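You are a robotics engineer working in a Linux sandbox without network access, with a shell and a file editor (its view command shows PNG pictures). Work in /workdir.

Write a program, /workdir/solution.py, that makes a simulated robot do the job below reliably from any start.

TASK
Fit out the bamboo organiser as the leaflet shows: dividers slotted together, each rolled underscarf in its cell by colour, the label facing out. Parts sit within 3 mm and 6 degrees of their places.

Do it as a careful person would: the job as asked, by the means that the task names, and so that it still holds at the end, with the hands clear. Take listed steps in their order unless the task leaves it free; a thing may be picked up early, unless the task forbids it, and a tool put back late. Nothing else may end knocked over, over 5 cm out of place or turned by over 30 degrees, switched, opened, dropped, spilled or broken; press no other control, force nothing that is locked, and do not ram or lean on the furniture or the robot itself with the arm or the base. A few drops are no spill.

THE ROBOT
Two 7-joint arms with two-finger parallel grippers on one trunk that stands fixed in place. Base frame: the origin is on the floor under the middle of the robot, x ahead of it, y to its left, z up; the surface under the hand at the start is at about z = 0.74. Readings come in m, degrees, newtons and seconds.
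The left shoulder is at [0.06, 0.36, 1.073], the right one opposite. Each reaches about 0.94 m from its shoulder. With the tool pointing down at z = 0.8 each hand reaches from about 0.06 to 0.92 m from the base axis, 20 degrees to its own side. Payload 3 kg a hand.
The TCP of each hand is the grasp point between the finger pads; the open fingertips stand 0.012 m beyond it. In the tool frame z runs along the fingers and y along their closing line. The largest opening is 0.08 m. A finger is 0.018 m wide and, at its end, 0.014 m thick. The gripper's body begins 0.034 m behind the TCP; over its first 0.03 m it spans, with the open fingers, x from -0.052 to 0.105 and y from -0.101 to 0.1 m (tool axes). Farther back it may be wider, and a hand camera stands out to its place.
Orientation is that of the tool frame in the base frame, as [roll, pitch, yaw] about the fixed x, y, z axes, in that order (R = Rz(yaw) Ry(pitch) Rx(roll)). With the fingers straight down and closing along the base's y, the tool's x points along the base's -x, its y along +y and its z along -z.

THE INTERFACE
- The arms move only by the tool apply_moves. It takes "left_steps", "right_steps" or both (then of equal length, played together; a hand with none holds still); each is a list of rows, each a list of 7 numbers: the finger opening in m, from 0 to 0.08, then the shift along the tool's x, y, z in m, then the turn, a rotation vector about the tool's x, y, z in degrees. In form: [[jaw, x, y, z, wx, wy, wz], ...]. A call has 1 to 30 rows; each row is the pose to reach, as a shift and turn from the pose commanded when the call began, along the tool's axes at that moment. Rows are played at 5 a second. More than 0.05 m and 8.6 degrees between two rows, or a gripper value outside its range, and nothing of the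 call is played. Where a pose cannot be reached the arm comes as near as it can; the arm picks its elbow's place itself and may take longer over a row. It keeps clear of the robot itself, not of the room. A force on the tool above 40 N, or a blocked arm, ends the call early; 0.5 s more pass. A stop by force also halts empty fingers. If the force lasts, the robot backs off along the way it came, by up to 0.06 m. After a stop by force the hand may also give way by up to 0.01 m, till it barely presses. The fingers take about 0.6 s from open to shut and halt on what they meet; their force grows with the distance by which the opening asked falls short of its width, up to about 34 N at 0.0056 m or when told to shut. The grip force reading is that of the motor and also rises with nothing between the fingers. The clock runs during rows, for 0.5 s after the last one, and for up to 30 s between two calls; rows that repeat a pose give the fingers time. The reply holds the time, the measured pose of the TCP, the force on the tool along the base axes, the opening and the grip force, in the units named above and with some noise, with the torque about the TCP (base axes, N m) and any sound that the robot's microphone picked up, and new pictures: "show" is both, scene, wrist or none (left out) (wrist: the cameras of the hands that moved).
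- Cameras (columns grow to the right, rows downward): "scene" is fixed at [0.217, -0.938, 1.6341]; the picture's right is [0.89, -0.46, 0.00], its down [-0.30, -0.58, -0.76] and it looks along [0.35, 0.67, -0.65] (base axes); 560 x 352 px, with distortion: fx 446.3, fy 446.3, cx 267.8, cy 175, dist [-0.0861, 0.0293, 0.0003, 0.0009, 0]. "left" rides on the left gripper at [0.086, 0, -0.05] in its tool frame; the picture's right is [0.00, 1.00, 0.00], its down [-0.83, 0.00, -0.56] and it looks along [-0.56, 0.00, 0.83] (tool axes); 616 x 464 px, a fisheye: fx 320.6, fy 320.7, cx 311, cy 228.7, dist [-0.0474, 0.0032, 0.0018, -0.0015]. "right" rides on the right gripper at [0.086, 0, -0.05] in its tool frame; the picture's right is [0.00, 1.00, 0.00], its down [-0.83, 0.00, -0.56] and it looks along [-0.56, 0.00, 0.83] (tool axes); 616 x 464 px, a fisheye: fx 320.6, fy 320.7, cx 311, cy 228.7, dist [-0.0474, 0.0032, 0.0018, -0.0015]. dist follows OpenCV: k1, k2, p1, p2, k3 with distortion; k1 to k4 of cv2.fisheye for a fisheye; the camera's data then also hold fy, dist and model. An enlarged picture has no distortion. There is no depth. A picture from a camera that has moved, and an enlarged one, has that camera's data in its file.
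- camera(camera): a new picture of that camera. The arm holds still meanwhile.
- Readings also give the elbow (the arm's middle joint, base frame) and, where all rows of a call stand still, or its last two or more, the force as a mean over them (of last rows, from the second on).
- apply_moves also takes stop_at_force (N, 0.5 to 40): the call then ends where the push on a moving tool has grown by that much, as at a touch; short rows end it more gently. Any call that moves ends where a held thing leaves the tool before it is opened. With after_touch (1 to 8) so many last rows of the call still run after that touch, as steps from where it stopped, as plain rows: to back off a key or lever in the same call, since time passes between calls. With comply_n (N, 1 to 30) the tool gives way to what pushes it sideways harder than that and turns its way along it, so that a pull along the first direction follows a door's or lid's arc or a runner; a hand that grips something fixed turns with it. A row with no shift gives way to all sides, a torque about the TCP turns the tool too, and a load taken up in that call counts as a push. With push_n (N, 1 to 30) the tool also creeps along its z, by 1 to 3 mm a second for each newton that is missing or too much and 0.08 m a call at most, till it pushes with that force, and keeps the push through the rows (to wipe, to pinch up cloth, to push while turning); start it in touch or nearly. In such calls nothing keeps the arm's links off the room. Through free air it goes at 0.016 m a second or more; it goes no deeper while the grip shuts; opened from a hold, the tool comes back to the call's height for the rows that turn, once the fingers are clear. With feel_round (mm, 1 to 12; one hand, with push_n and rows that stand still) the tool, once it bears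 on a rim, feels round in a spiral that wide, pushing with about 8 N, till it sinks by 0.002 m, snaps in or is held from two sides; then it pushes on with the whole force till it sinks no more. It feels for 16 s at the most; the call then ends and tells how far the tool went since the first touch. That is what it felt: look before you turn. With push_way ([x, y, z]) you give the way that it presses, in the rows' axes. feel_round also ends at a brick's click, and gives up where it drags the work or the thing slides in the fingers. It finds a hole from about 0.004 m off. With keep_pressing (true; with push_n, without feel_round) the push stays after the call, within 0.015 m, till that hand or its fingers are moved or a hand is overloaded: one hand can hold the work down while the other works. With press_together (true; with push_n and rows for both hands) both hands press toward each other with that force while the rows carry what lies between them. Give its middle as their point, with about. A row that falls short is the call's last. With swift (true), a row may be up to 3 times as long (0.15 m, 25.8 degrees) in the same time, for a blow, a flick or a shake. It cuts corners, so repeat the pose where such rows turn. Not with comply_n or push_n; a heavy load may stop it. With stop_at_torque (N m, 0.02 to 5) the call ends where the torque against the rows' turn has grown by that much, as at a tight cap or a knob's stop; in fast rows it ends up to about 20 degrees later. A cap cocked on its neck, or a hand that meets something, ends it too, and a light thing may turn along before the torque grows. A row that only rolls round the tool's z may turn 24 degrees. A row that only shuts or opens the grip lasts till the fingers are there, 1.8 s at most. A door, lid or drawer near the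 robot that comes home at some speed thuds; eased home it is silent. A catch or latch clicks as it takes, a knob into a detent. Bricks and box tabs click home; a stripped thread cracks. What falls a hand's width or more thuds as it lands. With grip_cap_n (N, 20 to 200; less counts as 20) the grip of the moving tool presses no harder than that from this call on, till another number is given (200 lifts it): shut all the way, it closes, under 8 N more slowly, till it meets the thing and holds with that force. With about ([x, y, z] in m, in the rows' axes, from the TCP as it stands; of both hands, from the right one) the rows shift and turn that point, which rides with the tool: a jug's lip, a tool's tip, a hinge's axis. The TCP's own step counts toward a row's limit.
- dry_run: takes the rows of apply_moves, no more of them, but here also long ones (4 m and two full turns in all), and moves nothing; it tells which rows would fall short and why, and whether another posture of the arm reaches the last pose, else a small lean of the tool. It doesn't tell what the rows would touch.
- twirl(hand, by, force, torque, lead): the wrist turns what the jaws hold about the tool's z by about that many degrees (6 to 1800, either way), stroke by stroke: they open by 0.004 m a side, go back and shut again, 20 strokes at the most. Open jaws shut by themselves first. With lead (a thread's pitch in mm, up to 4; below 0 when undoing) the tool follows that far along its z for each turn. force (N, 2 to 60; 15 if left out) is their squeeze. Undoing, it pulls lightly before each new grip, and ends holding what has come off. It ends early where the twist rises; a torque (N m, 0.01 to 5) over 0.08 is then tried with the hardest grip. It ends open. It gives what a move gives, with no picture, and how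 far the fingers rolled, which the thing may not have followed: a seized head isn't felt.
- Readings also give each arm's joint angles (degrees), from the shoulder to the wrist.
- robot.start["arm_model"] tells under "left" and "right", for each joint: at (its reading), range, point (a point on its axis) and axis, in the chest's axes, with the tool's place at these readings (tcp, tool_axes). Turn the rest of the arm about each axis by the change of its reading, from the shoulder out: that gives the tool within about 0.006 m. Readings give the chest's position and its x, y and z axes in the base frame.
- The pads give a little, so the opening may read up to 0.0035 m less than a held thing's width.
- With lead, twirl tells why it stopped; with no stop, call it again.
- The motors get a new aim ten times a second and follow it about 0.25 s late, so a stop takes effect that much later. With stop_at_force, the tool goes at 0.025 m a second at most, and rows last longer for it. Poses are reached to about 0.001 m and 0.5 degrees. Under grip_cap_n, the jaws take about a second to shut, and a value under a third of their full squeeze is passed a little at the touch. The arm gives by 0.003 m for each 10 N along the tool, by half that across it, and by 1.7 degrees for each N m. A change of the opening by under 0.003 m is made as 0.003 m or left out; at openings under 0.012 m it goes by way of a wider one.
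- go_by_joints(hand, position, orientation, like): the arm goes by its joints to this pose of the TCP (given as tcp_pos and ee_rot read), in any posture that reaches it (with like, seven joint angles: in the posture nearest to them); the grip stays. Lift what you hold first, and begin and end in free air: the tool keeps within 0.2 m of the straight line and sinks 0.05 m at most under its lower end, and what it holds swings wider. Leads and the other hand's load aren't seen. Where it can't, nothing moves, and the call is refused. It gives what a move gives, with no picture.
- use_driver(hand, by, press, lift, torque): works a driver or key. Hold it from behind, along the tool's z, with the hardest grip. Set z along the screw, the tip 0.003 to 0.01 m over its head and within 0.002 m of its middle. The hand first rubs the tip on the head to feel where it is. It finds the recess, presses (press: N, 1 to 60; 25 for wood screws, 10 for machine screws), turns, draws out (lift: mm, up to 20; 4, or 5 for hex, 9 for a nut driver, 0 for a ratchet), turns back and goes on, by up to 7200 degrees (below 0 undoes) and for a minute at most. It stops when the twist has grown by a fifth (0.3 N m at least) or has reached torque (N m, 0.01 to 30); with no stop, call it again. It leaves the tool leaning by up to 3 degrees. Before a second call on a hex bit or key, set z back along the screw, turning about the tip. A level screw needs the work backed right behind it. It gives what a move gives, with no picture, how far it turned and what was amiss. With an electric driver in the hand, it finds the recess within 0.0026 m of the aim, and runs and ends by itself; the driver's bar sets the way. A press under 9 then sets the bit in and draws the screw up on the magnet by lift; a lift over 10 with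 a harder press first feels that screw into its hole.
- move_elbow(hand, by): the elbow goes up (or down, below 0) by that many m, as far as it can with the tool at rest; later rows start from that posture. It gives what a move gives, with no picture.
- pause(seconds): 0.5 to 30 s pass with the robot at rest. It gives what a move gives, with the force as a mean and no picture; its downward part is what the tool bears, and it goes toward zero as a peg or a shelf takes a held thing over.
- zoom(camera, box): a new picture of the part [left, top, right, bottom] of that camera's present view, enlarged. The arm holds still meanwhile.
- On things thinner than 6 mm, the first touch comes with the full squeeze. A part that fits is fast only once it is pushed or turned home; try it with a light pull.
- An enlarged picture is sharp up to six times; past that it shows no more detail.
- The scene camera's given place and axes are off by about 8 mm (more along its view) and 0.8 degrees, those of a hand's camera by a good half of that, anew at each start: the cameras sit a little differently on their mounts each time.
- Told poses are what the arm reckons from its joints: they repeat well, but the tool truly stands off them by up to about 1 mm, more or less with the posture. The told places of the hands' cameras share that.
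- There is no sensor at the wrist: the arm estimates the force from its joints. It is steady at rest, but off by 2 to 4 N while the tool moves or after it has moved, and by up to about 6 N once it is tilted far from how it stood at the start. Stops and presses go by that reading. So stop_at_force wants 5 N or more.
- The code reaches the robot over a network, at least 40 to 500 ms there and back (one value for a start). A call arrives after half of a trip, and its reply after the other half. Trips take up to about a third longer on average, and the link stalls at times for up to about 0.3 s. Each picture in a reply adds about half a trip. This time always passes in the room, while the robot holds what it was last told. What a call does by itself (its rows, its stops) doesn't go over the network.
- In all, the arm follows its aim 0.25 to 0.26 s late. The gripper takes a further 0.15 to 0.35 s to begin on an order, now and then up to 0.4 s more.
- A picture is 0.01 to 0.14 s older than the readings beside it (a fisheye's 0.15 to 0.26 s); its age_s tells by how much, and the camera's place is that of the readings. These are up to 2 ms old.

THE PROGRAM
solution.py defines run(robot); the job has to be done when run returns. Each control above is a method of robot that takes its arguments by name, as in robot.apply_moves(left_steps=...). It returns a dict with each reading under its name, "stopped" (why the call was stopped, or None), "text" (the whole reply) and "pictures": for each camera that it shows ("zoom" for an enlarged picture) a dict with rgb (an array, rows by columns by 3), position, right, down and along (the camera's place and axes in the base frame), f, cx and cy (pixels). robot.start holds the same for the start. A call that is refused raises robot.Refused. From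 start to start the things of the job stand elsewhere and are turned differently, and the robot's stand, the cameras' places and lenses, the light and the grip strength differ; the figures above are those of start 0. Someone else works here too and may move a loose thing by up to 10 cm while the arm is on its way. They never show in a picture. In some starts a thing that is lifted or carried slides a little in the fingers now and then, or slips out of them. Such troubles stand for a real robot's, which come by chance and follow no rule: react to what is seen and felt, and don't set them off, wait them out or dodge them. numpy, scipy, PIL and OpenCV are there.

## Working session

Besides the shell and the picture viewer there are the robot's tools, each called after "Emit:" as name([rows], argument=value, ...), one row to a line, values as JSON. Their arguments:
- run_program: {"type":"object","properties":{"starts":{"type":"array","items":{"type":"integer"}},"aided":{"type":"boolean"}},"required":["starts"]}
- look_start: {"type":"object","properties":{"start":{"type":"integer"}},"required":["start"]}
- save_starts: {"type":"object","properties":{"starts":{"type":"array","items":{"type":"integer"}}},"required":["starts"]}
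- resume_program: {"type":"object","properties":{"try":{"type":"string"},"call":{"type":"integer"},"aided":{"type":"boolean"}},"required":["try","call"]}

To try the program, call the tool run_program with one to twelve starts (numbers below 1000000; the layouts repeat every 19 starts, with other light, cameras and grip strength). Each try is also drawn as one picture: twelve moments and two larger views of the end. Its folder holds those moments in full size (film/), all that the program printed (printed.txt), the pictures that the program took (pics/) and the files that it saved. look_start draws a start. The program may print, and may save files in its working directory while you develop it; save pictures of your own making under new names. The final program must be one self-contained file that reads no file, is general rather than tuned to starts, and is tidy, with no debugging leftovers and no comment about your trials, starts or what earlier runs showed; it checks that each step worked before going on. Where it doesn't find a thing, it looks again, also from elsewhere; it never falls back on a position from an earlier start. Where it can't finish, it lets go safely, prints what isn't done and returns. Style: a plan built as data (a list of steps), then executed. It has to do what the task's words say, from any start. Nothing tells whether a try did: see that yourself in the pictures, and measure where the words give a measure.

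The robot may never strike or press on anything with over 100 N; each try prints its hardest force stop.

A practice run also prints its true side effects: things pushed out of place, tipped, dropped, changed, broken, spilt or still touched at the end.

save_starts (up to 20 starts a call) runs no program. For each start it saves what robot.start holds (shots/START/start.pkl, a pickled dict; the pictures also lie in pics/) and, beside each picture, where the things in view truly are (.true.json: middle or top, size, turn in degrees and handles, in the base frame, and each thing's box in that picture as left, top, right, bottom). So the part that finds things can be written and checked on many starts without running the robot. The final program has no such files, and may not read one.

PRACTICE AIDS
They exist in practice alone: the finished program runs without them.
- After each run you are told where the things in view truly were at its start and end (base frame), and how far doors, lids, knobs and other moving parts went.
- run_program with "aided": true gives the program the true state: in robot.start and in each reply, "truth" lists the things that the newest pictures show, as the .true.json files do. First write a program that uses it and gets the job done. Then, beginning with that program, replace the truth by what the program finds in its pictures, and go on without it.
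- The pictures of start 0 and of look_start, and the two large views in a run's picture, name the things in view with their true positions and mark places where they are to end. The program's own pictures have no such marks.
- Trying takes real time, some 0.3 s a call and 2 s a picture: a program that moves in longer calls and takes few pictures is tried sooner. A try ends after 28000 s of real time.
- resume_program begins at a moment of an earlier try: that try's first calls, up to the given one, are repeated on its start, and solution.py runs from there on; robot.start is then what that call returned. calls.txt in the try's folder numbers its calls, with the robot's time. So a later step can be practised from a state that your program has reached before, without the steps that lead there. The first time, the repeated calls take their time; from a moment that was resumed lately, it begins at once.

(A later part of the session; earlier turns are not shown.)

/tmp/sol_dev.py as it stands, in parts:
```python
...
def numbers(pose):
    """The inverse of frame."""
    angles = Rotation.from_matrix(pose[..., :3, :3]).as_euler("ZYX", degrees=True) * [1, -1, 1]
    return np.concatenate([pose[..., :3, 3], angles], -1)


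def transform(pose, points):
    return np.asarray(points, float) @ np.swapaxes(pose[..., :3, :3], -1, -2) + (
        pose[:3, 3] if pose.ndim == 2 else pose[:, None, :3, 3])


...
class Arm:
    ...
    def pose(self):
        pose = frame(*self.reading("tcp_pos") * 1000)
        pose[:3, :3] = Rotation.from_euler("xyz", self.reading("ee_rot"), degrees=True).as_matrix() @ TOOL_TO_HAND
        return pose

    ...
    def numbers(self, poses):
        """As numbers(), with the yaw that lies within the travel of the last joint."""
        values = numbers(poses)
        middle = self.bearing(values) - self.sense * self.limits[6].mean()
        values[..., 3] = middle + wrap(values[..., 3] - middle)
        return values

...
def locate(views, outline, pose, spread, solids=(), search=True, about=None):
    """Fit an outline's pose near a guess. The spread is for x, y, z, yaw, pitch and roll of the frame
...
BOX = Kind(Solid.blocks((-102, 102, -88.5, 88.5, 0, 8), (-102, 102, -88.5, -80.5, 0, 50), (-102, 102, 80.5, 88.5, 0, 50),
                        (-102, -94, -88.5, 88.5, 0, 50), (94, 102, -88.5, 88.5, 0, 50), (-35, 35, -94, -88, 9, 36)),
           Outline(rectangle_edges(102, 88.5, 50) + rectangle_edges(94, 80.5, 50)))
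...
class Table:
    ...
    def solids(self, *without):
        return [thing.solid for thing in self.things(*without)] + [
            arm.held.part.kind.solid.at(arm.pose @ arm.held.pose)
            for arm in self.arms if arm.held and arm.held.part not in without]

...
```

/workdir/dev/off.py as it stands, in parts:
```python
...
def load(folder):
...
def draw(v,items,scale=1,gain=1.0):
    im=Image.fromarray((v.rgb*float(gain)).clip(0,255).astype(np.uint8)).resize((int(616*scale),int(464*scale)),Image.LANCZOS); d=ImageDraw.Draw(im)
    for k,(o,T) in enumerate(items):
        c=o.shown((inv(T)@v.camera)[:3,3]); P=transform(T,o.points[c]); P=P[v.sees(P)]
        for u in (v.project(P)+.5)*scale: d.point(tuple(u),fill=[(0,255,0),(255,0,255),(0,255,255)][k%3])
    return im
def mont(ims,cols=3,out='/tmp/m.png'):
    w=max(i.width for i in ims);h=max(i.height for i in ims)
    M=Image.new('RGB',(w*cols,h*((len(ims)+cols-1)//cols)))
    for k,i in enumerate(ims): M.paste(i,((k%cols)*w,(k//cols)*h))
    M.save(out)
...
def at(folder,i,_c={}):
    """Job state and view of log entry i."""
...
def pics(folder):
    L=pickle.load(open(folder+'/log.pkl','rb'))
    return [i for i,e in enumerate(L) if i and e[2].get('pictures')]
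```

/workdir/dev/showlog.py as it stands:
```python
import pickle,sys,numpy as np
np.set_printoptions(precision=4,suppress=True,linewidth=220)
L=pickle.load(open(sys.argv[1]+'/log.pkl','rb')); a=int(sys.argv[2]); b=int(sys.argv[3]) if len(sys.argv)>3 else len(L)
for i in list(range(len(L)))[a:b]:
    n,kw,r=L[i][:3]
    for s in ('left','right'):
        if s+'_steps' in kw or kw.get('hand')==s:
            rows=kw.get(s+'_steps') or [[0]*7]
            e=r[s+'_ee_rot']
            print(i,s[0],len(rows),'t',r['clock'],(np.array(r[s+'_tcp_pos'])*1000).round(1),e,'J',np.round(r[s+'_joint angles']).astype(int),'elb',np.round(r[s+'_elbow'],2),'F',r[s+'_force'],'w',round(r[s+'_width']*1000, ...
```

Emit:
run_program(starts=[1,5,6,7,8,9,10,11], aided=true)

```text
start 1: the program ran to its end; ended at 493 s after 222 calls; force stops 0; side effects: none; picture: runs/014_start1/film.png
truly, at the start (base frame, m): bamboo organiser middle [0.572, 0.045, 0.765], turned -8.0 degrees; long divider middle [0.586, 0.351, 0.765], turned 28.0 degrees; short divider middle [0.621, 0.284, 0.765], turned 28.0 degrees; long divider middle [0.604, 0.318, 0.765], turned 28.0 degrees; short divider middle [0.639, 0.25, 0.765], turned 28.0 degrees; label card middle [0.657, 0.217, 0.768], turned 28.0 degrees; rolled underscarf middle [0.659, -0.215, 0.774], turned 97.0 degrees; rolled underscarf middle [0.757, -0.242, 0.774], turned 52.0 degrees; rolled underscarf middle [0.466, -0.113, 0.774], turned -78.0 degrees; rolled underscarf middle [0.737, 0.069, 0.774], turned 160.0 degrees; rolled underscarf middle [0.559, -0.34, 0.774], turned 2.0 degrees; rolled underscarf middle [0.751, -0.126, 0.774], turned 52.0 degrees; rolled underscarf middle [0.501, -0.192, 0.774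], turned 7.0 degrees; rolled underscarf middle [0.708, -0.326, 0.774], turned 59.0 degrees; rolled underscarf middle [0.883, -0.183, 0.774], turned 112.0 degrees; short arm middle [0.574, -0.415, 0.754], turned 0.0 degrees
truly, at the end (base frame, m): bamboo organiser middle [0.572, 0.045, 0.765], turned -8.0 degrees; long divider middle [0.568, 0.02, 0.768], turned -8.0 degrees; short divider middle [0.541, 0.051, 0.768], turned -98.0 degrees; long divider middle [0.576, 0.074, 0.768], turned -8.0 degrees; short divider middle [0.604, 0.042, 0.768], turned -99.0 degrees; label card middle [0.56, -0.042, 0.775], turned -8.0 degrees; rolled underscarf middle [0.5, 0.002, 0.782], turned 129.0 degrees; rolled underscarf middle [0.564, -0.007, 0.782], turned 54.0 degrees; rolled underscarf middle [0.626, -0.016, 0.782], turned -76.0 degrees; rolled underscarf middle [0.51, 0.057, 0.782], turned 122.0 degrees; rolled underscarf middle [0.484, -0.387, 0.774], turned -8.0 degrees; rolled underscarf middle [0.635, 0.037, 0.782], turned 104.0 degrees; rolled underscarf middle [0.517, 0.112, 0.782], turned 68.0 degrees; rolled underscarf middle [0.579, 0.102, 0.782], turned 91.0 degrees; rolled underscarf middle [0.643, 0.093, 0.782], turned -131.0 degrees
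#138 fit the red roll: the red roll is not where it was
#146 fit the red roll: the red roll is lost
#222 cpu 17 real 328

start 5: the program ran to its end; ended at 550 s after 219 calls; force stops 0; side effects: none; picture: runs/014_start5/film.png
truly, at the start (base frame, m): bamboo organiser middle [0.714, 0.072, 0.765], turned -24.0 degrees; long divider middle [0.725, 0.385, 0.765], turned -12.0 degrees; short divider middle [0.709, 0.311, 0.765], turned -12.0 degrees; long divider middle [0.717, 0.348, 0.765], turned -12.0 degrees; short divider middle [0.701, 0.274, 0.765], turned -12.0 degrees; label card middle [0.693, 0.237, 0.768], turned -12.0 degrees; rolled underscarf middle [0.587, -0.245, 0.774], turned 91.0 degrees; rolled underscarf middle [0.844, -0.279, 0.774], turned 155.0 degrees; rolled underscarf middle [0.412, -0.015, 0.774], turned 32.0 degrees; rolled underscarf middle [0.798, -0.103, 0.774], turned -111.0 degrees; rolled underscarf middle [0.568, -0.342, 0.774], turned -134.0 degrees; rolled underscarf middle [0.655, -0.138, 0.774], turned -50.0 degrees; rolled underscarf middle [0.508, -0.16, 0.774], turned -33.0 degrees; rolled underscarf middle [0.715, -0.29, 0.774], turned 27.0 degrees; rolled underscarf middle [0.753, -0.183, 0.774], turned 141.0 degrees; divider rack middle [0.709, 0.311, 0.748], turned -102.0 degrees
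truly, at the end (base frame, m): bamboo organiser middle [0.714, 0.071, 0.765], turned -24.0 degrees; long divider middle [0.704, 0.049, 0.768], turned -24.0 degrees; short divider middle [0.685, 0.087, 0.768], turned -114.0 degrees; long divider middle [0.726, 0.099, 0.768], turned -24.0 degrees; short divider middle [0.744, 0.061, 0.768], turned -114.0 degrees; label card middle [0.677, -0.009, 0.775], turned -24.0 degrees; rolled underscarf middle [0.633, 0.051, 0.782], turned 117.0 degrees; rolled underscarf middle [0.692, 0.024, 0.782], turned 171.0 degrees; rolled underscarf middle [0.749, -0.002, 0.782], turned 17.0 degrees; rolled underscarf middle [0.656, 0.099, 0.782], turned -35.0 degrees; rolled underscarf middle [0.714, 0.073, 0.782], turned -138.0 degrees; rolled underscarf middle [0.774, 0.048, 0.782], turned -44.0 degrees; rolled underscarf middle [0.679, 0.151, 0.782], turned -8.0 degrees; rolled underscarf middle [0.737, 0.125, 0.782], turned 33.0 degrees; rolled underscarf middle [0.795, 0.098, 0.782], turned 126.0 degrees
#219 cpu 16 real 349

start 6: the program ran to its end; ended at 532 s after 212 calls; force stops 0; side effects: none; picture: runs/014_start6/film.png
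truly, at the start (base frame, m): bamboo organiser middle [0.709, 0.055, 0.765], turned 150.0 degrees; long divider middle [0.698, 0.411, 0.765], turned 8.0 degrees; short divider middle [0.708, 0.336, 0.765], turned 8.0 degrees; long divider middle [0.703, 0.374, 0.765], turned 8.0 degrees; short divider middle [0.714, 0.298, 0.765], turned 8.0 degrees; label card middle [0.719, 0.261, 0.768], turned 8.0 degrees; rolled underscarf middle [0.682, -0.215, 0.774], turned 91.0 degrees; rolled underscarf middle [0.829, -0.301, 0.774], turned -105.0 degrees; rolled underscarf middle [0.502, -0.12, 0.774], turned -92.0 degrees; rolled underscarf middle [0.776, -0.123, 0.774], turned 24.0 degrees; rolled underscarf middle [0.492, -0.225, 0.774], turned -97.0 degrees; rolled underscarf middle [0.63, -0.123, 0.774], turned -74.0 degrees; rolled underscarf middle [0.582, -0.211, 0.774], turned 20.0 degrees; rolled underscarf middle [0.605, -0.296, 0.774], turned -119.0 degrees; rolled underscarf middle [0.808, -0.197, 0.774], turned -1.0 degrees; short arm middle [0.574, -0.415, 0.754], turned 0.0 degrees
truly, at the end (base frame, m): bamboo organiser middle [0.71, 0.055, 0.765], turned 150.0 degrees; long divider middle [0.722, 0.077, 0.768], turned -30.0 degrees; short divider middle [0.736, 0.036, 0.768], turned -119.0 degrees; long divider middle [0.695, 0.029, 0.768], turned -30.0 degrees; short divider middle [0.68, 0.068, 0.768], turned -120.0 degrees; label card middle [0.752, 0.131, 0.775], turned 151.0 degrees; rolled underscarf middle [0.791, 0.069, 0.782], turned -59.0 degrees; rolled underscarf middle [0.736, 0.102, 0.782], turned -84.0 degrees; rolled underscarf middle [0.68, 0.132, 0.782], turned -121.0 degrees; rolled underscarf middle [0.763, 0.02, 0.782],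 turned -15.0 degrees; rolled underscarf middle [0.708, 0.053, 0.782], turned -96.0 degrees; rolled underscarf middle [0.652, 0.084, 0.782], turned -83.0 degrees; rolled underscarf middle [0.737, -0.027, 0.782], turned -50.0 degrees; rolled underscarf middle [0.681, 0.005, 0.782], turned -139.0 degrees; rolled underscarf middle [0.624, 0.037, 0.782], turned 20.0 degrees
#212 cpu 17 real 345

start 7: the program ran to its end; ended at 614 s after 285 calls; force stops 0; side effects: none; picture: runs/014_start7/film.png
truly, at the start (base frame, m): bamboo organiser middle [0.613, 0.15, 0.765], turned 81.0 degrees; long divider middle [0.503, 0.502, 0.765], turned -8.0 degrees; short divider middle [0.492, 0.426, 0.765], turned -8.0 degrees; long divider middle [0.498, 0.464, 0.765], turned -8.0 degrees; short divider middle [0.487, 0.389, 0.765], turned -8.0 degrees; label card middle [0.482, 0.351, 0.768], turned -8.0 degrees; rolled underscarf middle [0.584, -0.162, 0.774], turned 72.0 degrees; rolled underscarf middle [0.722, -0.26, 0.774], turned 3.0 degrees; rolled underscarf middle [0.44, -0.004, 0.774], turned -169.0 degrees; rolled underscarf middle [0.786, -0.036, 0.774], turned -118.0 degrees; rolled underscarf middle [0.505, -0.22, 0.774], turned -113.0 degrees; rolled underscarf middle [0.631, -0.069, 0.774], turned 176.0 degrees; rolled underscarf middle [0.462, -0.127, 0.774], turned -90.0 degrees; rolled underscarf middle [0.605, -0.276, 0.774], turned 176.0 degrees; rolled underscarf middle [0.769, -0.148, 0.774], turned -136.0 degrees; divider rack middle [0.492, 0.426, 0.748], turned -98.0 degrees
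truly, at the end (base frame, m): bamboo organiser middle [0.613, 0.155, 0.765], turned 81.0 degrees; long divider middle [0.638, 0.151, 0.768], turned -99.0 degrees; short divider middle [0.604, 0.113, 0.787], turned -11.0 degrees; long divider middle [0.583, 0.159, 0.768], turned -99.0 degrees; short divider middle [0.616, 0.187, 0.768], turned -9.0 degrees; label card middle [0.7, 0.142, 0.786], turned 81.0 degrees; rolled underscarf middle [0.652, 0.078, 0.782], turned 87.0 degrees; rolled underscarf middle [0.663, 0.139, 0.782], turned 24.0 degrees; rolled underscarf middle [0.675, 0.203, 0.782], turned 153.0 degrees; rolled underscarf middle [0.599, 0.086, 0.782], turned -116.0 degrees; rolled underscarf middle [0.608, 0.147, 0.782], turned -101.0 degrees; rolled underscarf middle [0.619, 0.212, 0.782], turned -173.0 degrees; rolled underscarf middle [0.546, 0.094, 0.782], turned -69.0 degrees; rolled underscarf middle [0.555, 0.156, 0.782], turned -153.0 degrees; rolled underscarf middle [0.563, 0.224, 0.782], turned -103.0 degrees; short arm middle [0.524, -0.359, 0.754], turned 0.0 degrees
#82 fit the second short divider: the box is not where it was
#90 fit the second short divider: the fingers did not close on the second short divider
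#120 fit the first short divider: the first short divider does not go in
#124 fit the first short divider: the first short divider is not where it was
#177 fit the black roll: the black roll does not sit in its place
#181 fit the black roll: the fingers met something on their way to the black roll
#285 cpu 19 real 422

start 8: the program ran to its end; ended at 516 s after 214 calls; force stops 0; side effects: none; picture: runs/014_start8/film.png
truly, at the start (base frame, m): bamboo organiser middle [0.713, 0.158, 0.765], turned -86.0 degrees; long divider middle [0.733, 0.459, 0.765], turned -35.0 degrees; short divider middle [0.689, 0.396, 0.765], turned -35.0 degrees; long divider middle [0.711, 0.428, 0.765], turned -35.0 degrees; short divider middle [0.668, 0.365, 0.765], turned -35.0 degrees; label card middle [0.646, 0.334, 0.768], turned -35.0 degrees; rolled underscarf middle [0.59, -0.088, 0.774], turned 146.0 degrees; rolled underscarf middle [0.767, -0.195, 0.774], turned 105.0 degrees; rolled underscarf middle [0.548, 0.101, 0.774], turned 87.0 degrees; rolled underscarf middle [0.786, -0.026, 0.774], turned -147.0 degrees; rolled underscarf middle [0.392, -0.19, 0.774], turned -102.0 degrees; rolled underscarf middle [0.708, -0.005, 0.774], turned -23.0 degrees; rolled underscarf middle [0.394, -0.04, 0.774], turned -139.0 degrees; rolled underscarf middle [0.683, -0.246, 0.774], turned -162.0 degrees; rolled underscarf middle [0.678, -0.124, 0.774], turned 36.0 degrees; short arm middle [0.574, -0.315, 0.754], turned 0.0 degrees
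truly, at the end (base frame, m): bamboo organiser middle [0.713, 0.158, 0.765], turned -86.0 degrees; long divider middle [0.688, 0.156, 0.768], turned -86.0 degrees; short divider middle [0.713, 0.19, 0.768], turned 4.0 degrees; long divider middle [0.743, 0.161, 0.768], turned -86.0 degrees; short divider middle [0.718, 0.127, 0.768], turned 5.0 degrees; label card middle [0.625, 0.152, 0.775], turned -86.0 degrees; rolled underscarf middle [0.655, 0.218, 0.782], turned 170.0 degrees; rolled underscarf middle [0.66, 0.154, 0.782], turned 139.0 degrees; rolled underscarf middle [0.664, 0.09, 0.782], turned 62.0 degrees; rolled underscarf middle [0.71, 0.223, 0.782], turned -113.0 degrees; rolled underscarf middle [0.716, 0.159, 0.782], turned -78.0 degrees; rolled underscarf middle [0.721, 0.095, 0.782], turned 11.0 degrees; rolled underscarf middle [0.766, 0.227, 0.782], turned -165.0 degrees; rolled underscarf middle [0.77, 0.162, 0.782], turned 152.0 degrees; rolled underscarf middle [0.774, 0.1, 0.782], turned 10.0 degrees; short arm middle [0.574, -0.359, 0.754], turned 0.0 degrees
#214 cpu 17 real 325

start 9: the program ran to its end; ended at 488 s after 218 calls; force stops 0; side effects: none; picture: runs/014_start9/film.png
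truly, at the start (base frame, m): bamboo organiser middle [0.632, 0.032, 0.765], turned -101.0 degrees; long divider middle [0.646, 0.328, 0.765], turned -26.0 degrees; short divider middle [0.613, 0.26, 0.765], turned -26.0 degrees; long divider middle [0.63, 0.294, 0.765], turned -26.0 degrees; short divider middle [0.597, 0.226, 0.765], turned -26.0 degrees; label card middle [0.58, 0.191, 0.768], turned -26.0 degrees; rolled underscarf middle [0.716, -0.231, 0.774], turned -10.0 degrees; rolled underscarf middle [0.905, -0.236, 0.774], turned 125.0 degrees; rolled underscarf middle [0.579, -0.141, 0.774], turned -167.0 degrees; rolled underscarf middle [0.751, -0.147, 0.774], turned -56.0 degrees; rolled underscarf middle [0.553, -0.349, 0.774], turned -26.0 degrees; rolled underscarf middle [0.654, -0.152, 0.774], turned -26.0 degrees; rolled underscarf middle [0.464, -0.109, 0.774], turned -147.0 degrees; rolled underscarf middle [0.591, -0.237, 0.774], turned -95.0 degrees; rolled underscarf middle [0.816, -0.233, 0.774], turned 47.0 degrees; divider rack middle [0.613, 0.26, 0.748], turned -116.0 degrees
truly, at the end (base frame, m): bamboo organiser middle [0.632, 0.032, 0.765], turned -101.0 degrees; long divider middle [0.608, 0.036, 0.768], turned -102.0 degrees; short divider middle [0.642, 0.062, 0.768], turned -11.0 degrees; long divider middle [0.662, 0.026, 0.768], turned -101.0 degrees; short divider middle [0.628, 0.0, 0.768], turned -11.0 degrees; label card middle [0.547, 0.051, 0.786], turned -101.0 degrees; rolled underscarf middle [0.593, 0.105, 0.782], turned 9.0 degrees; rolled underscarf middle [0.581, 0.041, 0.782], turned 144.0 degrees; rolled underscarf middle [0.568, -0.022, 0.782], turned -88.0 degrees; rolled underscarf middle [0.647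, 0.093, 0.782], turned -47.0 degrees; rolled underscarf middle [0.634, 0.031, 0.782], turned 3.0 degrees; rolled underscarf middle [0.621, -0.032, 0.782], turned 82.0 degrees; rolled underscarf middle [0.702, 0.084, 0.782], turned 142.0 degrees; rolled underscarf middle [0.69, 0.02, 0.782], turned -86.0 degrees; rolled underscarf middle [0.675, -0.042, 0.782], turned 66.0 degrees
#218 cpu 17 real 325

start 10: the program ran to its end; ended at 515 s after 221 calls; force stops 0; side effects: none; picture: runs/014_start10/film.png
truly, at the start (base frame, m): bamboo organiser middle [0.736, 0.075, 0.765], turned -19.0 degrees; long divider middle [0.725, 0.406, 0.765], turned 26.0 degrees; short divider middle [0.758, 0.338, 0.765], turned 26.0 degrees; long divider middle [0.742, 0.372, 0.765], turned 26.0 degrees; short divider middle [0.775, 0.303, 0.765], turned 26.0 degrees; label card middle [0.792, 0.269, 0.768], turned 26.0 degrees; rolled underscarf middle [0.698, -0.212, 0.774], turned 60.0 degrees; rolled underscarf middle [0.886, -0.321, 0.774], turned -91.0 degrees; rolled underscarf middle [0.563, -0.079, 0.774], turned -180.0 degrees; rolled underscarf middle [0.834, -0.123, 0.774], turned -3.0 degrees; rolled underscarf middle [0.497, -0.226, 0.774], turned 135.0 degrees; rolled underscarf middle [0.673, -0.137, 0.774], turned 169.0 degrees; rolled underscarf middle [0.604, -0.182, 0.774], turned 102.0 degrees; rolled underscarf middle [0.763, -0.298, 0.774], turned 91.0 degrees; rolled underscarf middle [0.778, -0.21, 0.774], turned 14.0 degrees; divider rack middle [0.758, 0.338, 0.748], turned -64.0 degrees
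truly, at the end (base frame, m): bamboo organiser middle [0.736, 0.075, 0.765], turned -19.0 degrees; long divider middle [0.728, 0.051, 0.768], turned -19.0 degrees; short divider middle [0.706, 0.088, 0.768], turned -110.0 degrees; long divider middle [0.746, 0.103, 0.768], turned -19.0 degrees; short divider middle [0.767, 0.067, 0.768], turned -110.0 degrees; label card middle [0.707, -0.008, 0.775], turned -19.0 degrees; rolled underscarf middle [0.658, 0.047, 0.782], turned 80.0 degrees; rolled underscarf middle [0.718, 0.026, 0.782], turned -60.0 degrees; rolled underscarf middle [0.779, 0.004, 0.782], turned -179.0 degrees; rolled underscarf middle [0.676, 0.099, 0.782], turned 27.0 degrees; rolled underscarf middle [0.735, 0.077, 0.782], turned 146.0 degrees; rolled underscarf middle [0.797, 0.055, 0.782], turned -121.0 degrees; rolled underscarf middle [0.694, 0.149, 0.782], turned 92.0 degrees; rolled underscarf middle [0.754, 0.129, 0.782], turned 51.0 degrees; rolled underscarf middle [0.816, 0.108, 0.782], turned 15.0 degrees
#221 cpu 18 real 330

start 11: the program ran to its end; ended at 544 s after 214 calls; force stops 0; side effects: none; picture: runs/014_start11/film.png
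truly, at the start (base frame, m): bamboo organiser middle [0.554, 0.056, 0.765], turned 108.0 degrees; long divider middle [0.578, 0.401, 0.765], turned 19.0 degrees; short divider middle [0.602, 0.329, 0.765], turned 19.0 degrees; long divider middle [0.59, 0.365, 0.765], turned 19.0 degrees; short divider middle [0.615, 0.293, 0.765], turned 19.0 degrees; label card middle [0.627, 0.257, 0.768], turned 19.0 degrees; rolled underscarf middle [0.618, -0.218, 0.774], turned 88.0 degrees; rolled underscarf middle [0.855, -0.203, 0.774], turned -110.0 degrees; rolled underscarf middle [0.506, -0.122, 0.774], turned -169.0 degrees; rolled underscarf middle [0.706, -0.134, 0.774], turned -33.0 degrees; rolled underscarf middle [0.498, -0.315, 0.774], turned 49.0 degrees; rolled underscarf middle [0.608, -0.13, 0.774], turned -8.0 degrees; rolled underscarf middle [0.46, -0.212, 0.774], turned 18.0 degrees; rolled underscarf middle [0.69, -0.359, 0.774], turned -116.0 degrees; rolled underscarf middle [0.708, -0.26, 0.774], turned 13.0 degrees; divider rack middle [0.602, 0.329, 0.748], turned -71.0 degrees
truly, at the end (base frame, m): bamboo organiser middle [0.554, 0.056, 0.765], turned 108.0 degrees; long divider middle [0.577, 0.063, 0.768], turned -72.0 degrees; short divider middle [0.561, 0.024, 0.768], turned 18.0 degrees; long divider middle [0.525, 0.046, 0.768], turned -72.0 degrees; short divider middle [0.542, 0.086, 0.768], turned 18.0 degrees; label card middle [0.637, 0.083, 0.775], turned 108.0 degrees; rolled underscarf middle [0.623, 0.011, 0.782], turned 116.0 degrees; rolled underscarf middle [0.604, 0.073, 0.782], turned -176.0 degrees; rolled underscarf middle [0.583, 0.132, 0.782], turned -131.0 degrees; rolled underscarf middle [0.571, -0.004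, 0.782], turned -15.0 degrees; rolled underscarf middle [0.551, 0.055, 0.782], turned 97.0 degrees; rolled underscarf middle [0.531, 0.116, 0.782], turned -71.0 degrees; rolled underscarf middle [0.517, -0.023, 0.782], turned 26.0 degrees; rolled underscarf middle [0.5, 0.038, 0.782], turned -78.0 degrees; rolled underscarf middle [0.478, 0.1, 0.782], turned 58.0 degrees; short arm middle [0.524, -0.415, 0.754], turned 0.0 degrees
#214 cpu 17 real 333
```

```bash
cd /workdir && python dev/showlog.py runs/014_start9 204 219 | cut -c1-100,140-260; python dev/hold.py runs/014_* | cut -c1-70 | awk '{k=$2 $3 $4; if(k!=p)print; p=k}'; cat > dev/t27.py <<'E'
from off import *
ims=[]
for f in sys.argv[1:]:
    P=pics(f)[-3:]
    for i in P:
        job,v=at(f,i); print(i,[ (t['centre'],t['tilt'],t['foot_top_z']) for t in v.truth if 'label' in t['name']])
        ims.append(Image.fromarray((v.rgb*1.3).clip(0,255).astype(np.uint8)).crop((230,20,390,340)).resize((320,640),Image.LANCZOS))
mont(ims,6)
E
python dev/t27.py runs/014_start9 runs/014_start7
```

```text
204 r 1 t 459.0 [557.5  77.4 837.1] [179.6, 0.1, -101.3] J [ 25  39  18 100 -16  43 -28] elb [ 0.29 IC  
205 r 4 t 460.7 [550.1  76.9 841. ] [179.7, 0.1, -101.8] J [ 25  38  18 102 -16  43 -27] elb [ 0.28   
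206 r 15 t 464.3 [552.7  77.1 819.5] [179.6, -0.1, -101.8] J [ 26  40  17 101 -17  42 -27] elb [ 0.2 G  stopped in row 15 (right hand): the force on the tool changed by as mu 
207 r 8 t 466.6 [552.1  76.3 879.7] [179.7, 0.0, -101.8] J [ 24  34  19 102 -14  47 -28] elb [ 0.27    
208 r 1 t 467.5 [552.1  76.3 879.7] [179.7, 0.0, -101.8] J [ 24  34  19 102 -14  47 -28] elb [ 0.27  PIC  
209 r 3 t 468.9 [558.8  77.  859.2] [179.6, -0.1, -101.8] J [ 24  37  19 100 -15  46 -28] elb [ 0.281    
210 r 14 t 472.6 [558.1  76.5 837.3] [179.6, 0.0, -101.8] J [ 25  39  18 100 -16  44 -27] elb [ 0.28G  stopped in row 14 (right hand): the force on the tool changed by as mu 
211 r 1 t 473.6 [558.2  76.4 837.3] [179.6, 0.0, -101.8] J [ 25  39  18 100 -16  44 -27] elb [ 0.28 PIC  
212 r 4 t 475.3 [550.3  76.6 840.5] [179.7, 0.0, -101.3] J [ 25  38  18 102 -16  43 -27] elb [ 0.28  
213 r 16 t 479.2 [552.7  77.5 817.4] [179.8, -0.2, -101.8] J [ 26  41  17 101 -17  41 -26] elb [ 0.2G   
214 r 1 t 480.1 [552.7  77.4 817.2] [179.8, -0.2, -101.8] J [ 26  41  17 101 -17  42 -26] elb [ 0.29PIC  
215 r 1 t 481.9 [552.6  77.1 817.1] [179.7, -0.4, -101.8] J [ 26  41  17 101 -17  42 -26] elb [ 0.29    
216 r 5 t 483.6 [552.5  75.6 863.9] [-180.0, 0.1, -101.8] J [ 24  35  19 102 -15  45 -27] elb [ 0.272    
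217 r 1 t 484.5 [552.4  75.8 863.6] [179.9, 0.0, -101.8] J [ 24  35  19 102 -15  45 -27] elb [ 0.27   PIC  
218 r 14 t 488.2 [ 440.6 -359.8 1180.5] [-179.9, 0.0, -179.9] J [ -2 -32   2 134   1  78  -1] elb [-12.2    
  54 first long divider true-believed [-0.1  0.6 -5.5] after fit [-0.1
  91 green roll true-believed [-0.3  0.3 -3.3] after fit [-0.3  0.3 -3
runs/014_start10
  62 second short divider true-believed [-2.3 -0.1 -0.6] after fit [-2
runs/014_start11
  114 black roll true-believed [-1.2 -0.5 -3.9] after fit [-1.2 -0.5 -
runs/014_start5
  209 label true-believed [-1.7 -0.2  2. ] after fit [-1.7 -0.2  2. ] 
  212 label true-believed [-1.2 -0.4  1.8] after fit [ 0.2 -0.7  1.8] 
  215 label true-believed [ 0.2 -1.3  1.6] after fit [ 0.2 -1.3  1.6] 
runs/014_start6
  62 second short divider true-believed [1.8 0.5 0.3] after fit [1.8 0
  74 first short divider true-believed [1.7 0.2 0.4] after fit [1.7 0.
runs/014_start7
  66 second short divider true-believed [ 0.8 -0.  -0.4] after fit [ 0
  275 label true-believed [-1.7 -0.2  1.8] after fit [-1.7 -0.2  1.8] 
  278 label true-believed [-1.8 -0.4  1.7] after fit [-0.1 -0.3  1.7] 
  281 label true-believed [-0.2  0.2  3.1] after fit [-0.2  0.2  3.1] 
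runs/014_start8
  101 blue roll true-believed [-1.7 -0.3 -0.2] after fit [-1.7 -0.3 -0
  208 label true-believed [-2.1 -1.   2.1] after fit [-2.1 -1.   2.1] 
  211 label true-believed [-2.2 -0.9  1.7] after fit [-4.6 -1.   1.7] 
  214 label true-believed [-5.6 -0.7  2.7] after fit [-5.6 -0.7  2.7] 
211 [([0.552, 0.046, 0.815], 4, [0.79, 0.84])]
214 [([0.546, 0.046, 0.796], 6, [0.77, 0.822])]
217 [([0.547, 0.051, 0.786], 26, [0.752, 0.819])]
278 [([0.694, 0.134, 0.815], 5, [0.79, 0.841])]
281 [([0.699, 0.137, 0.795], 8, [0.769, 0.822])]
284 [([0.7, 0.142, 0.786], 27, [0.752, 0.82])]
```

View /tmp/m.png

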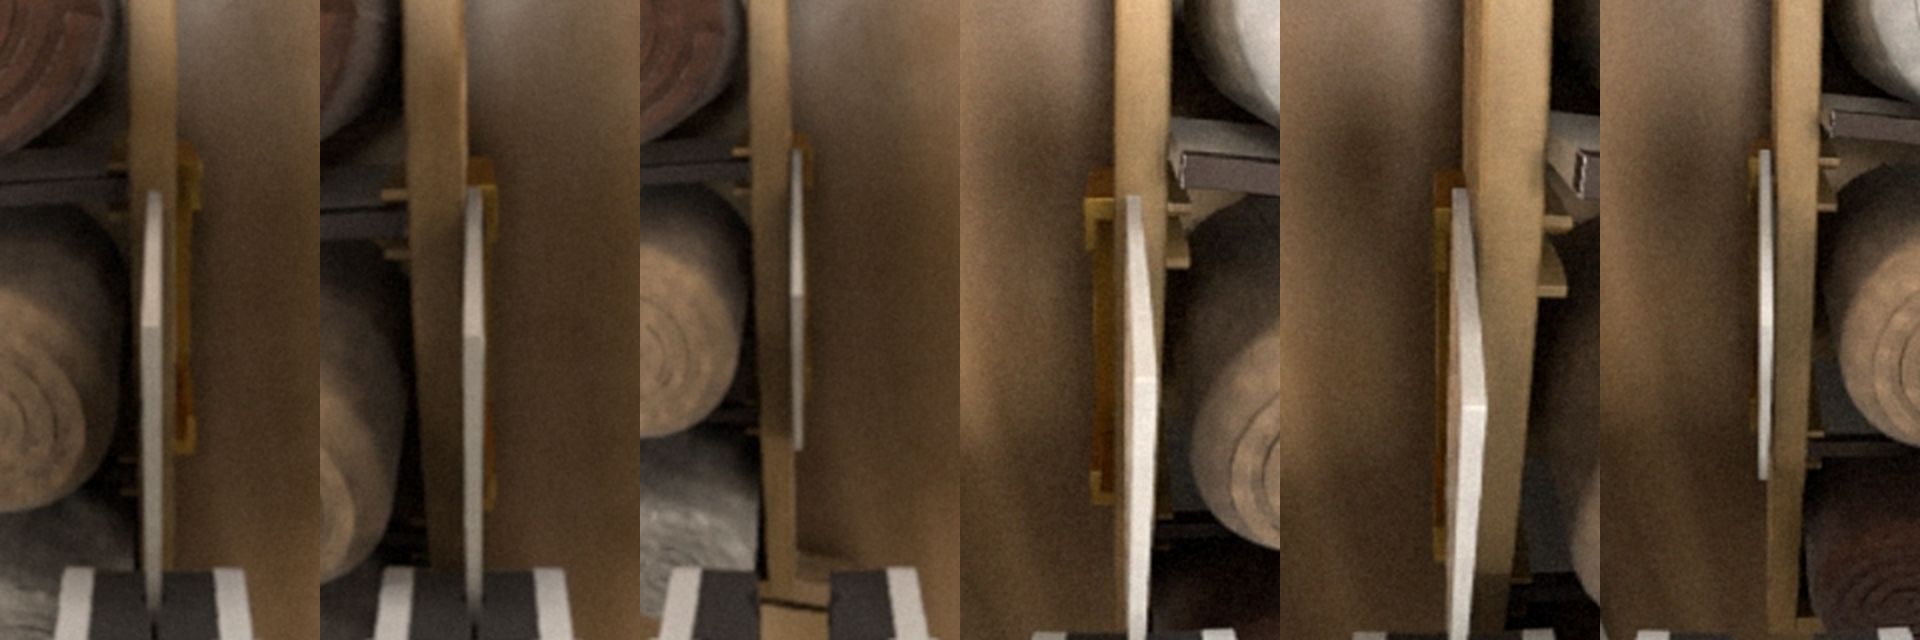

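```bash
cd /workdir && cat > dev/t28.py <<'E'
from off import *
for f in sys.argv[1:]:
    L=pickle.load(open(f+'/log.pkl','rb')); print(f)
    for i,(n,kw,r,st) in enumerate(L):
        if st and st['step']=='fit the label' and r.get('pictures'):
            job,v=at(f,i); t=[t for t in r['truth'] if 'label' in t['name']][0]
            c=transform(inv(v.hand),np.array(t['centre'])*1000)
            print('  ',i,v.arm.side[0],'hand',numbers(v.hand).round(1),'label in hand',c.round(1),'tilt',t['tilt'],t['foot_top_z'],'w',round(v.arm.width,1))
E
python dev/t28.py runs/014_start{5,8,9,10} runs/013_start2
```

```text
runs/014_start5
   197 l hand [721.2 230.2 843.1 -12.3   0.1  -0.2] label in hand [-29.1   0.9 -75. ] tilt 0 [0.745, 0.791] w 17.4
   202 l hand [704.1 -20.1 878.1 -24.1  -0.1   0.1] label in hand [-29.6  -0.1 -23.2] tilt 1 [0.831, 0.879] w 1.1
   205 l hand [707.5 -15.5 836.6 -23.9   0.1   0.1] label in hand [-29.8  -0.7 -23.5] tilt 1 [0.79, 0.837] w 1.1
   209 l hand [704.3 -19.7 878.4 -23.9   0.1   0.1] label in hand [-31.1   0.1 -21.3] tilt 3 [0.832, 0.881] w 1.1
   212 l hand [705.9 -15.3 836.7 -23.9   0.1   0.1] label in hand [-30.5  -0.1 -21.6] tilt 3 [0.79, 0.839] w 1.1
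   215 l hand [706.  -21.  812.9 -24.4   0.1   0.1] label in hand [-30.5  -0.7 -21.8] tilt 3 [0.766, 0.815] w 1.1
   218 l hand [705.5 -21.1 862.3 -23.9   0.1   0.1] label in hand [-31.1  -0.6 -87.2] tilt 0 [0.752, 0.798] w 12.2
runs/014_start8
   199 l hand [669.5 317.7 842.4 -34.5  -0.   -0.1] label in hand [-28.6   0.3 -74.4] tilt 0 [0.745, 0.791] w 17.4
   204 l hand [628.7 123.2 879.  -85.2  -0.3  -0.1] label in hand [-28.8  -0.2 -24.2] tilt 0 [0.832, 0.879] w 1.0
   207 l hand [633.2 124.7 836.8 -85.7  -0.    0. ] label in hand [-29.4   0.  -23.8] tilt 0 [0.79, 0.836] w 1.0
   210 l hand [627.3 123.1 812.8 -85.7  -0.    0. ] label in hand [-29.   -0.1 -23.8] tilt 0 [0.766, 0.812] w 1.0
   213 l hand [627.6 122.9 862.6 -85.7  -0.    0. ] label in hand [-29.2  -0.4 -87.6] tilt 0 [0.752, 0.798] w 12.2
runs/014_start9
   192 r hand [553.2 202.8 842.1 154.1  -0.1  -0.2] label in hand [-29.1  -0.8 -74.2] tilt 0 [0.745, 0.791] w 17.0
   197 r hand [552.   78.6 879.6  78.7   0.1   0.4] label in hand [-30.2  -0.1 -24.5] tilt 0 [0.832, 0.878] w 1.1
   201 r hand [557.4  76.8 874.5  78.2  -0.1  -0.1] label in hand [-30.4   0.2 -23.6] tilt 0 [0.828, 0.874] w 1.1
   204 r hand [557.5  77.4 837.1  78.7   0.1   0.4] label in hand [-29.9  -0.5 -24. ] tilt 1 [0.79, 0.836] w 1.1
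   208 r hand [552.1  76.3 879.7  78.2  -0.    0.3] label in hand [-30.9  -0.3 -21.7] tilt 4 [0.833, 0.883] w 1.1
   211 r hand [558.2  76.4 837.3  78.2  -0.    0.4] label in hand [-31.   -0.3 -22.3] tilt 4 [0.79, 0.84] w 1.1
   214 r hand [552.7  77.4 817.2  78.2  -0.2   0.2] label in hand [-32.    0.1 -21.3] tilt 6 [0.77, 0.822] w 1.1
   217 r hand [552.4  75.8 863.6  78.2  -0.    0.1] label in hand [-25.4   0.1 -77.6] tilt 26 [0.752, 0.819] w 12.2
runs/014_start10
   206 l hand [818.5 280.1 843.4  25.5   0.2  -0.1] label in hand [-29.4   2.9 -75.3] tilt 0 [0.745, 0.791] w 17.4
   211 l hand [736.3 -17.8 880.2 -19.1   0.1   0.1] label in hand [-30.3   0.9 -24.1] tilt 0 [0.833, 0.879] w 1.1
   214 l hand [735.9 -13.6 836.8 -19.9   0.2   0.4] label in hand [-29.9   0.3 -23.7] tilt 0 [0.79, 0.836] w 1.1
   217 l hand [734.8 -18.8 813.1 -19.4   0.2   0.4] label in hand [-29.9   0.8 -24. ] tilt 0 [0.766, 0.812] w 1.1
   220 l hand [734.6 -19.3 862.4 -19.4  -0.   -0. ] label in hand [-29.8   1.5 -87.4] tilt 0 [0.752, 0.798] w 12.3
runs/013_start2
   215 l hand [730.6 309.  841.7  -8.1   0.2  -0. ] label in hand [-28.1   0.1 -73.6] tilt 0 [0.745, 0.791] w 18.0
   220 l hand [673.8  25.3 878.2 -41.2   0.2  -0.1] label in hand [-28.8  -0.2 -23.1] tilt 0 [0.831, 0.878] w 1.0
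   222 l hand [673.7  25.4 842.6 -41.2   0.2  -0.1] label in hand [-28.7  -0.3 -23.5] tilt 0 [0.796, 0.842] w 1.0
   226 l hand [674.5  26.  862.1 -41.2  -0.4   0.2] label in hand [-28.1  -0.2 -87.3] tilt 0 [0.752, 0.798] w 12.0
```

```bash
cd /workdir && cat > dev/t29.py <<'E'
from off import *
for f in sys.argv[1:]:
    L=pickle.load(open(f+'/log.pkl','rb')); print(f)
    for i,(n,kw,r,st) in enumerate(L):
        if st and st['step']=='fit the label' and kw.get('stop_at_force')==7:
            job,v=at(f,i); arm=[a for a in job.arms if a.held][0]
            M=inv(job.table.box.pose)@arm.pose@arm.held.pose
            s=np.sign((inv(job.table.box.pose)@arm.pose)[0,0])
            c=transform(M,[[-30*s,0,-23],[30*s,0,-23]])
            print('  ',i,arm.side[0],'believed: bottom shift toward grip side %.2f'%(c[:,0].mean()*s),'y',c[:,1].round(1),'z',c[:,2].round(1),'held',arm.held.pose[:3,3].round(1),'STOP' if r['stopped'] else '')
E
python dev/t29.py runs/014_*
```

```text
runs/014_start1
   207 l believed: bottom shift toward grip side 0.23 y [-90.6 -90.7] z [35.9 36.1] held [-28.8   0.3 -24.1] STOP
   214 l believed: bottom shift toward grip side 1.18 y [-89.6 -89.8] z [26.5 26.6] held [-28.8   0.4 -24. ] 
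runs/014_start10
   216 l believed: bottom shift toward grip side 0.19 y [-89.9 -89.8] z [25.8 25.9] held [-29.2   0.2 -24.1] 
runs/014_start11
   209 l believed: bottom shift toward grip side -0.49 y [-89.7 -89.8] z [26. 26.] held [-29.8  -0.  -23.7] 
runs/014_start5
   207 l believed: bottom shift toward grip side 0.17 y [-90.6 -90.3] z [32.9 32.8] held [-29.4   0.3 -23.4] STOP
   214 l believed: bottom shift toward grip side 1.08 y [-89.9 -90.1] z [25.9 25.9] held [-30.7   0.6 -23.5] 
runs/014_start6
   207 l believed: bottom shift toward grip side -0.83 y [-89.6 -89.6] z [26. 26.] held [-29.    0.2 -24.2] 
runs/014_start7
   273 l believed: bottom shift toward grip side 0.34 y [-89.8 -89.8] z [33.4 33. ] held [-30.2   0.4 -24.4] STOP
   280 l believed: bottom shift toward grip side 2.43 y [-90.9 -90.7] z [28.8 28.6] held [-31.9   0.3 -24.1] 
runs/014_start8
   209 l believed: bottom shift toward grip side -0.33 y [-90.1 -90.2] z [25.8 25.8] held [-30.3   0.1 -23.4] 
runs/014_start9
   206 r believed: bottom shift toward grip side -0.58 y [-90.2 -90.1] z [32.5 32.4] held [-28.8   0.6 -23.8] STOP
   213 r believed: bottom shift toward grip side 2.08 y [-90.2 -90. ] z [30.3 30. ] held [-26.4   0.7 -24. ] 
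```

```bash
cd /workdir && cat > dev/t30.py <<'E'
from off import *
ims=[]
for f in sorted(glob.glob('/workdir/runs/014_*')):
    L=pickle.load(open(f+'/log.pkl','rb')); S=[]
    for i in pics(f):
        st=L[i][3]
        if not any(a[4] for a in st['arms'].values()): continue
        job,v=at(f,i); T=job.table
        if norm(v.hand[:2,3]-T.box.pose[:2,3])>130: continue
        p,r=locate([v],BOX.outline,T.box.pose,(1.5,1.5,.3,.6,0,0),T.solids(T.box)); S.append(r.support)
        if r.support<0.52 and len(ims)<3: print(f,i,r); ims.append(draw(v,[(BOX.outline,p)],1,1.3))
    print(f[-8:],np.array(S).round(2))
mont(ims,3)
E
python dev/t30.py
```

```text
4_start1 [0.8  0.8  0.83 0.88 0.9  0.99 0.91 0.91 0.97 0.85 0.92 0.64 0.86 0.8  0.9  0.83 0.75]
_start10 [0.94 0.92 0.97 0.98 1.   0.92 0.98 0.93 0.97 0.96 0.85 0.77 0.67 0.99 0.94 0.91]
_start11 [0.94 0.97 0.99 0.95 0.88 0.8  0.89 0.97 0.91 0.95 0.92 0.98 0.81 0.91 0.93 0.91 0.87]
4_start5 [0.95 0.93 0.95 0.99 0.97 0.92 0.87 0.98 0.93 0.9  0.71 0.77 0.64 0.99 1.   1.   0.96 0.77]
4_start6 [0.82 0.89 0.96 0.95 0.95 0.98 0.89 0.84 0.91 0.85 0.79 0.98 0.85 0.71 0.88 0.79]
/workdir/runs/014_start7 82 Fit(shift=array([-0.82, -0.93, -0.  ,  0.42,  0.  ,  0.  ]), support=0.38846760988235474, count=320, error=array([0.14, 0.22, 0.21, 0.13, 0.  , 0.  ]))
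4_start7 [1.   0.93 0.96 0.96 0.96 0.97 0.96 0.39 0.69 0.71 0.7  0.7  0.7  0.69 0.71 0.67 0.76 0.73 0.74 0.72 0.76 0.75 0.69 0.77 0.62 0.65 0.72 0.68 0.61 0.91 0.81 0.81 0.85]
4_start8 [0.95 0.94 0.89 0.94 0.94 0.87 0.98 0.94 0.96 0.79 1.   0.88 0.8  1.   0.91 0.83]
4_start9 [0.96 0.99 0.93 0.99 0.94 0.95 0.93 0.94 0.93 0.81 0.9  0.88 0.83 0.89 0.76 0.78 0.83 0.69 0.75]
```

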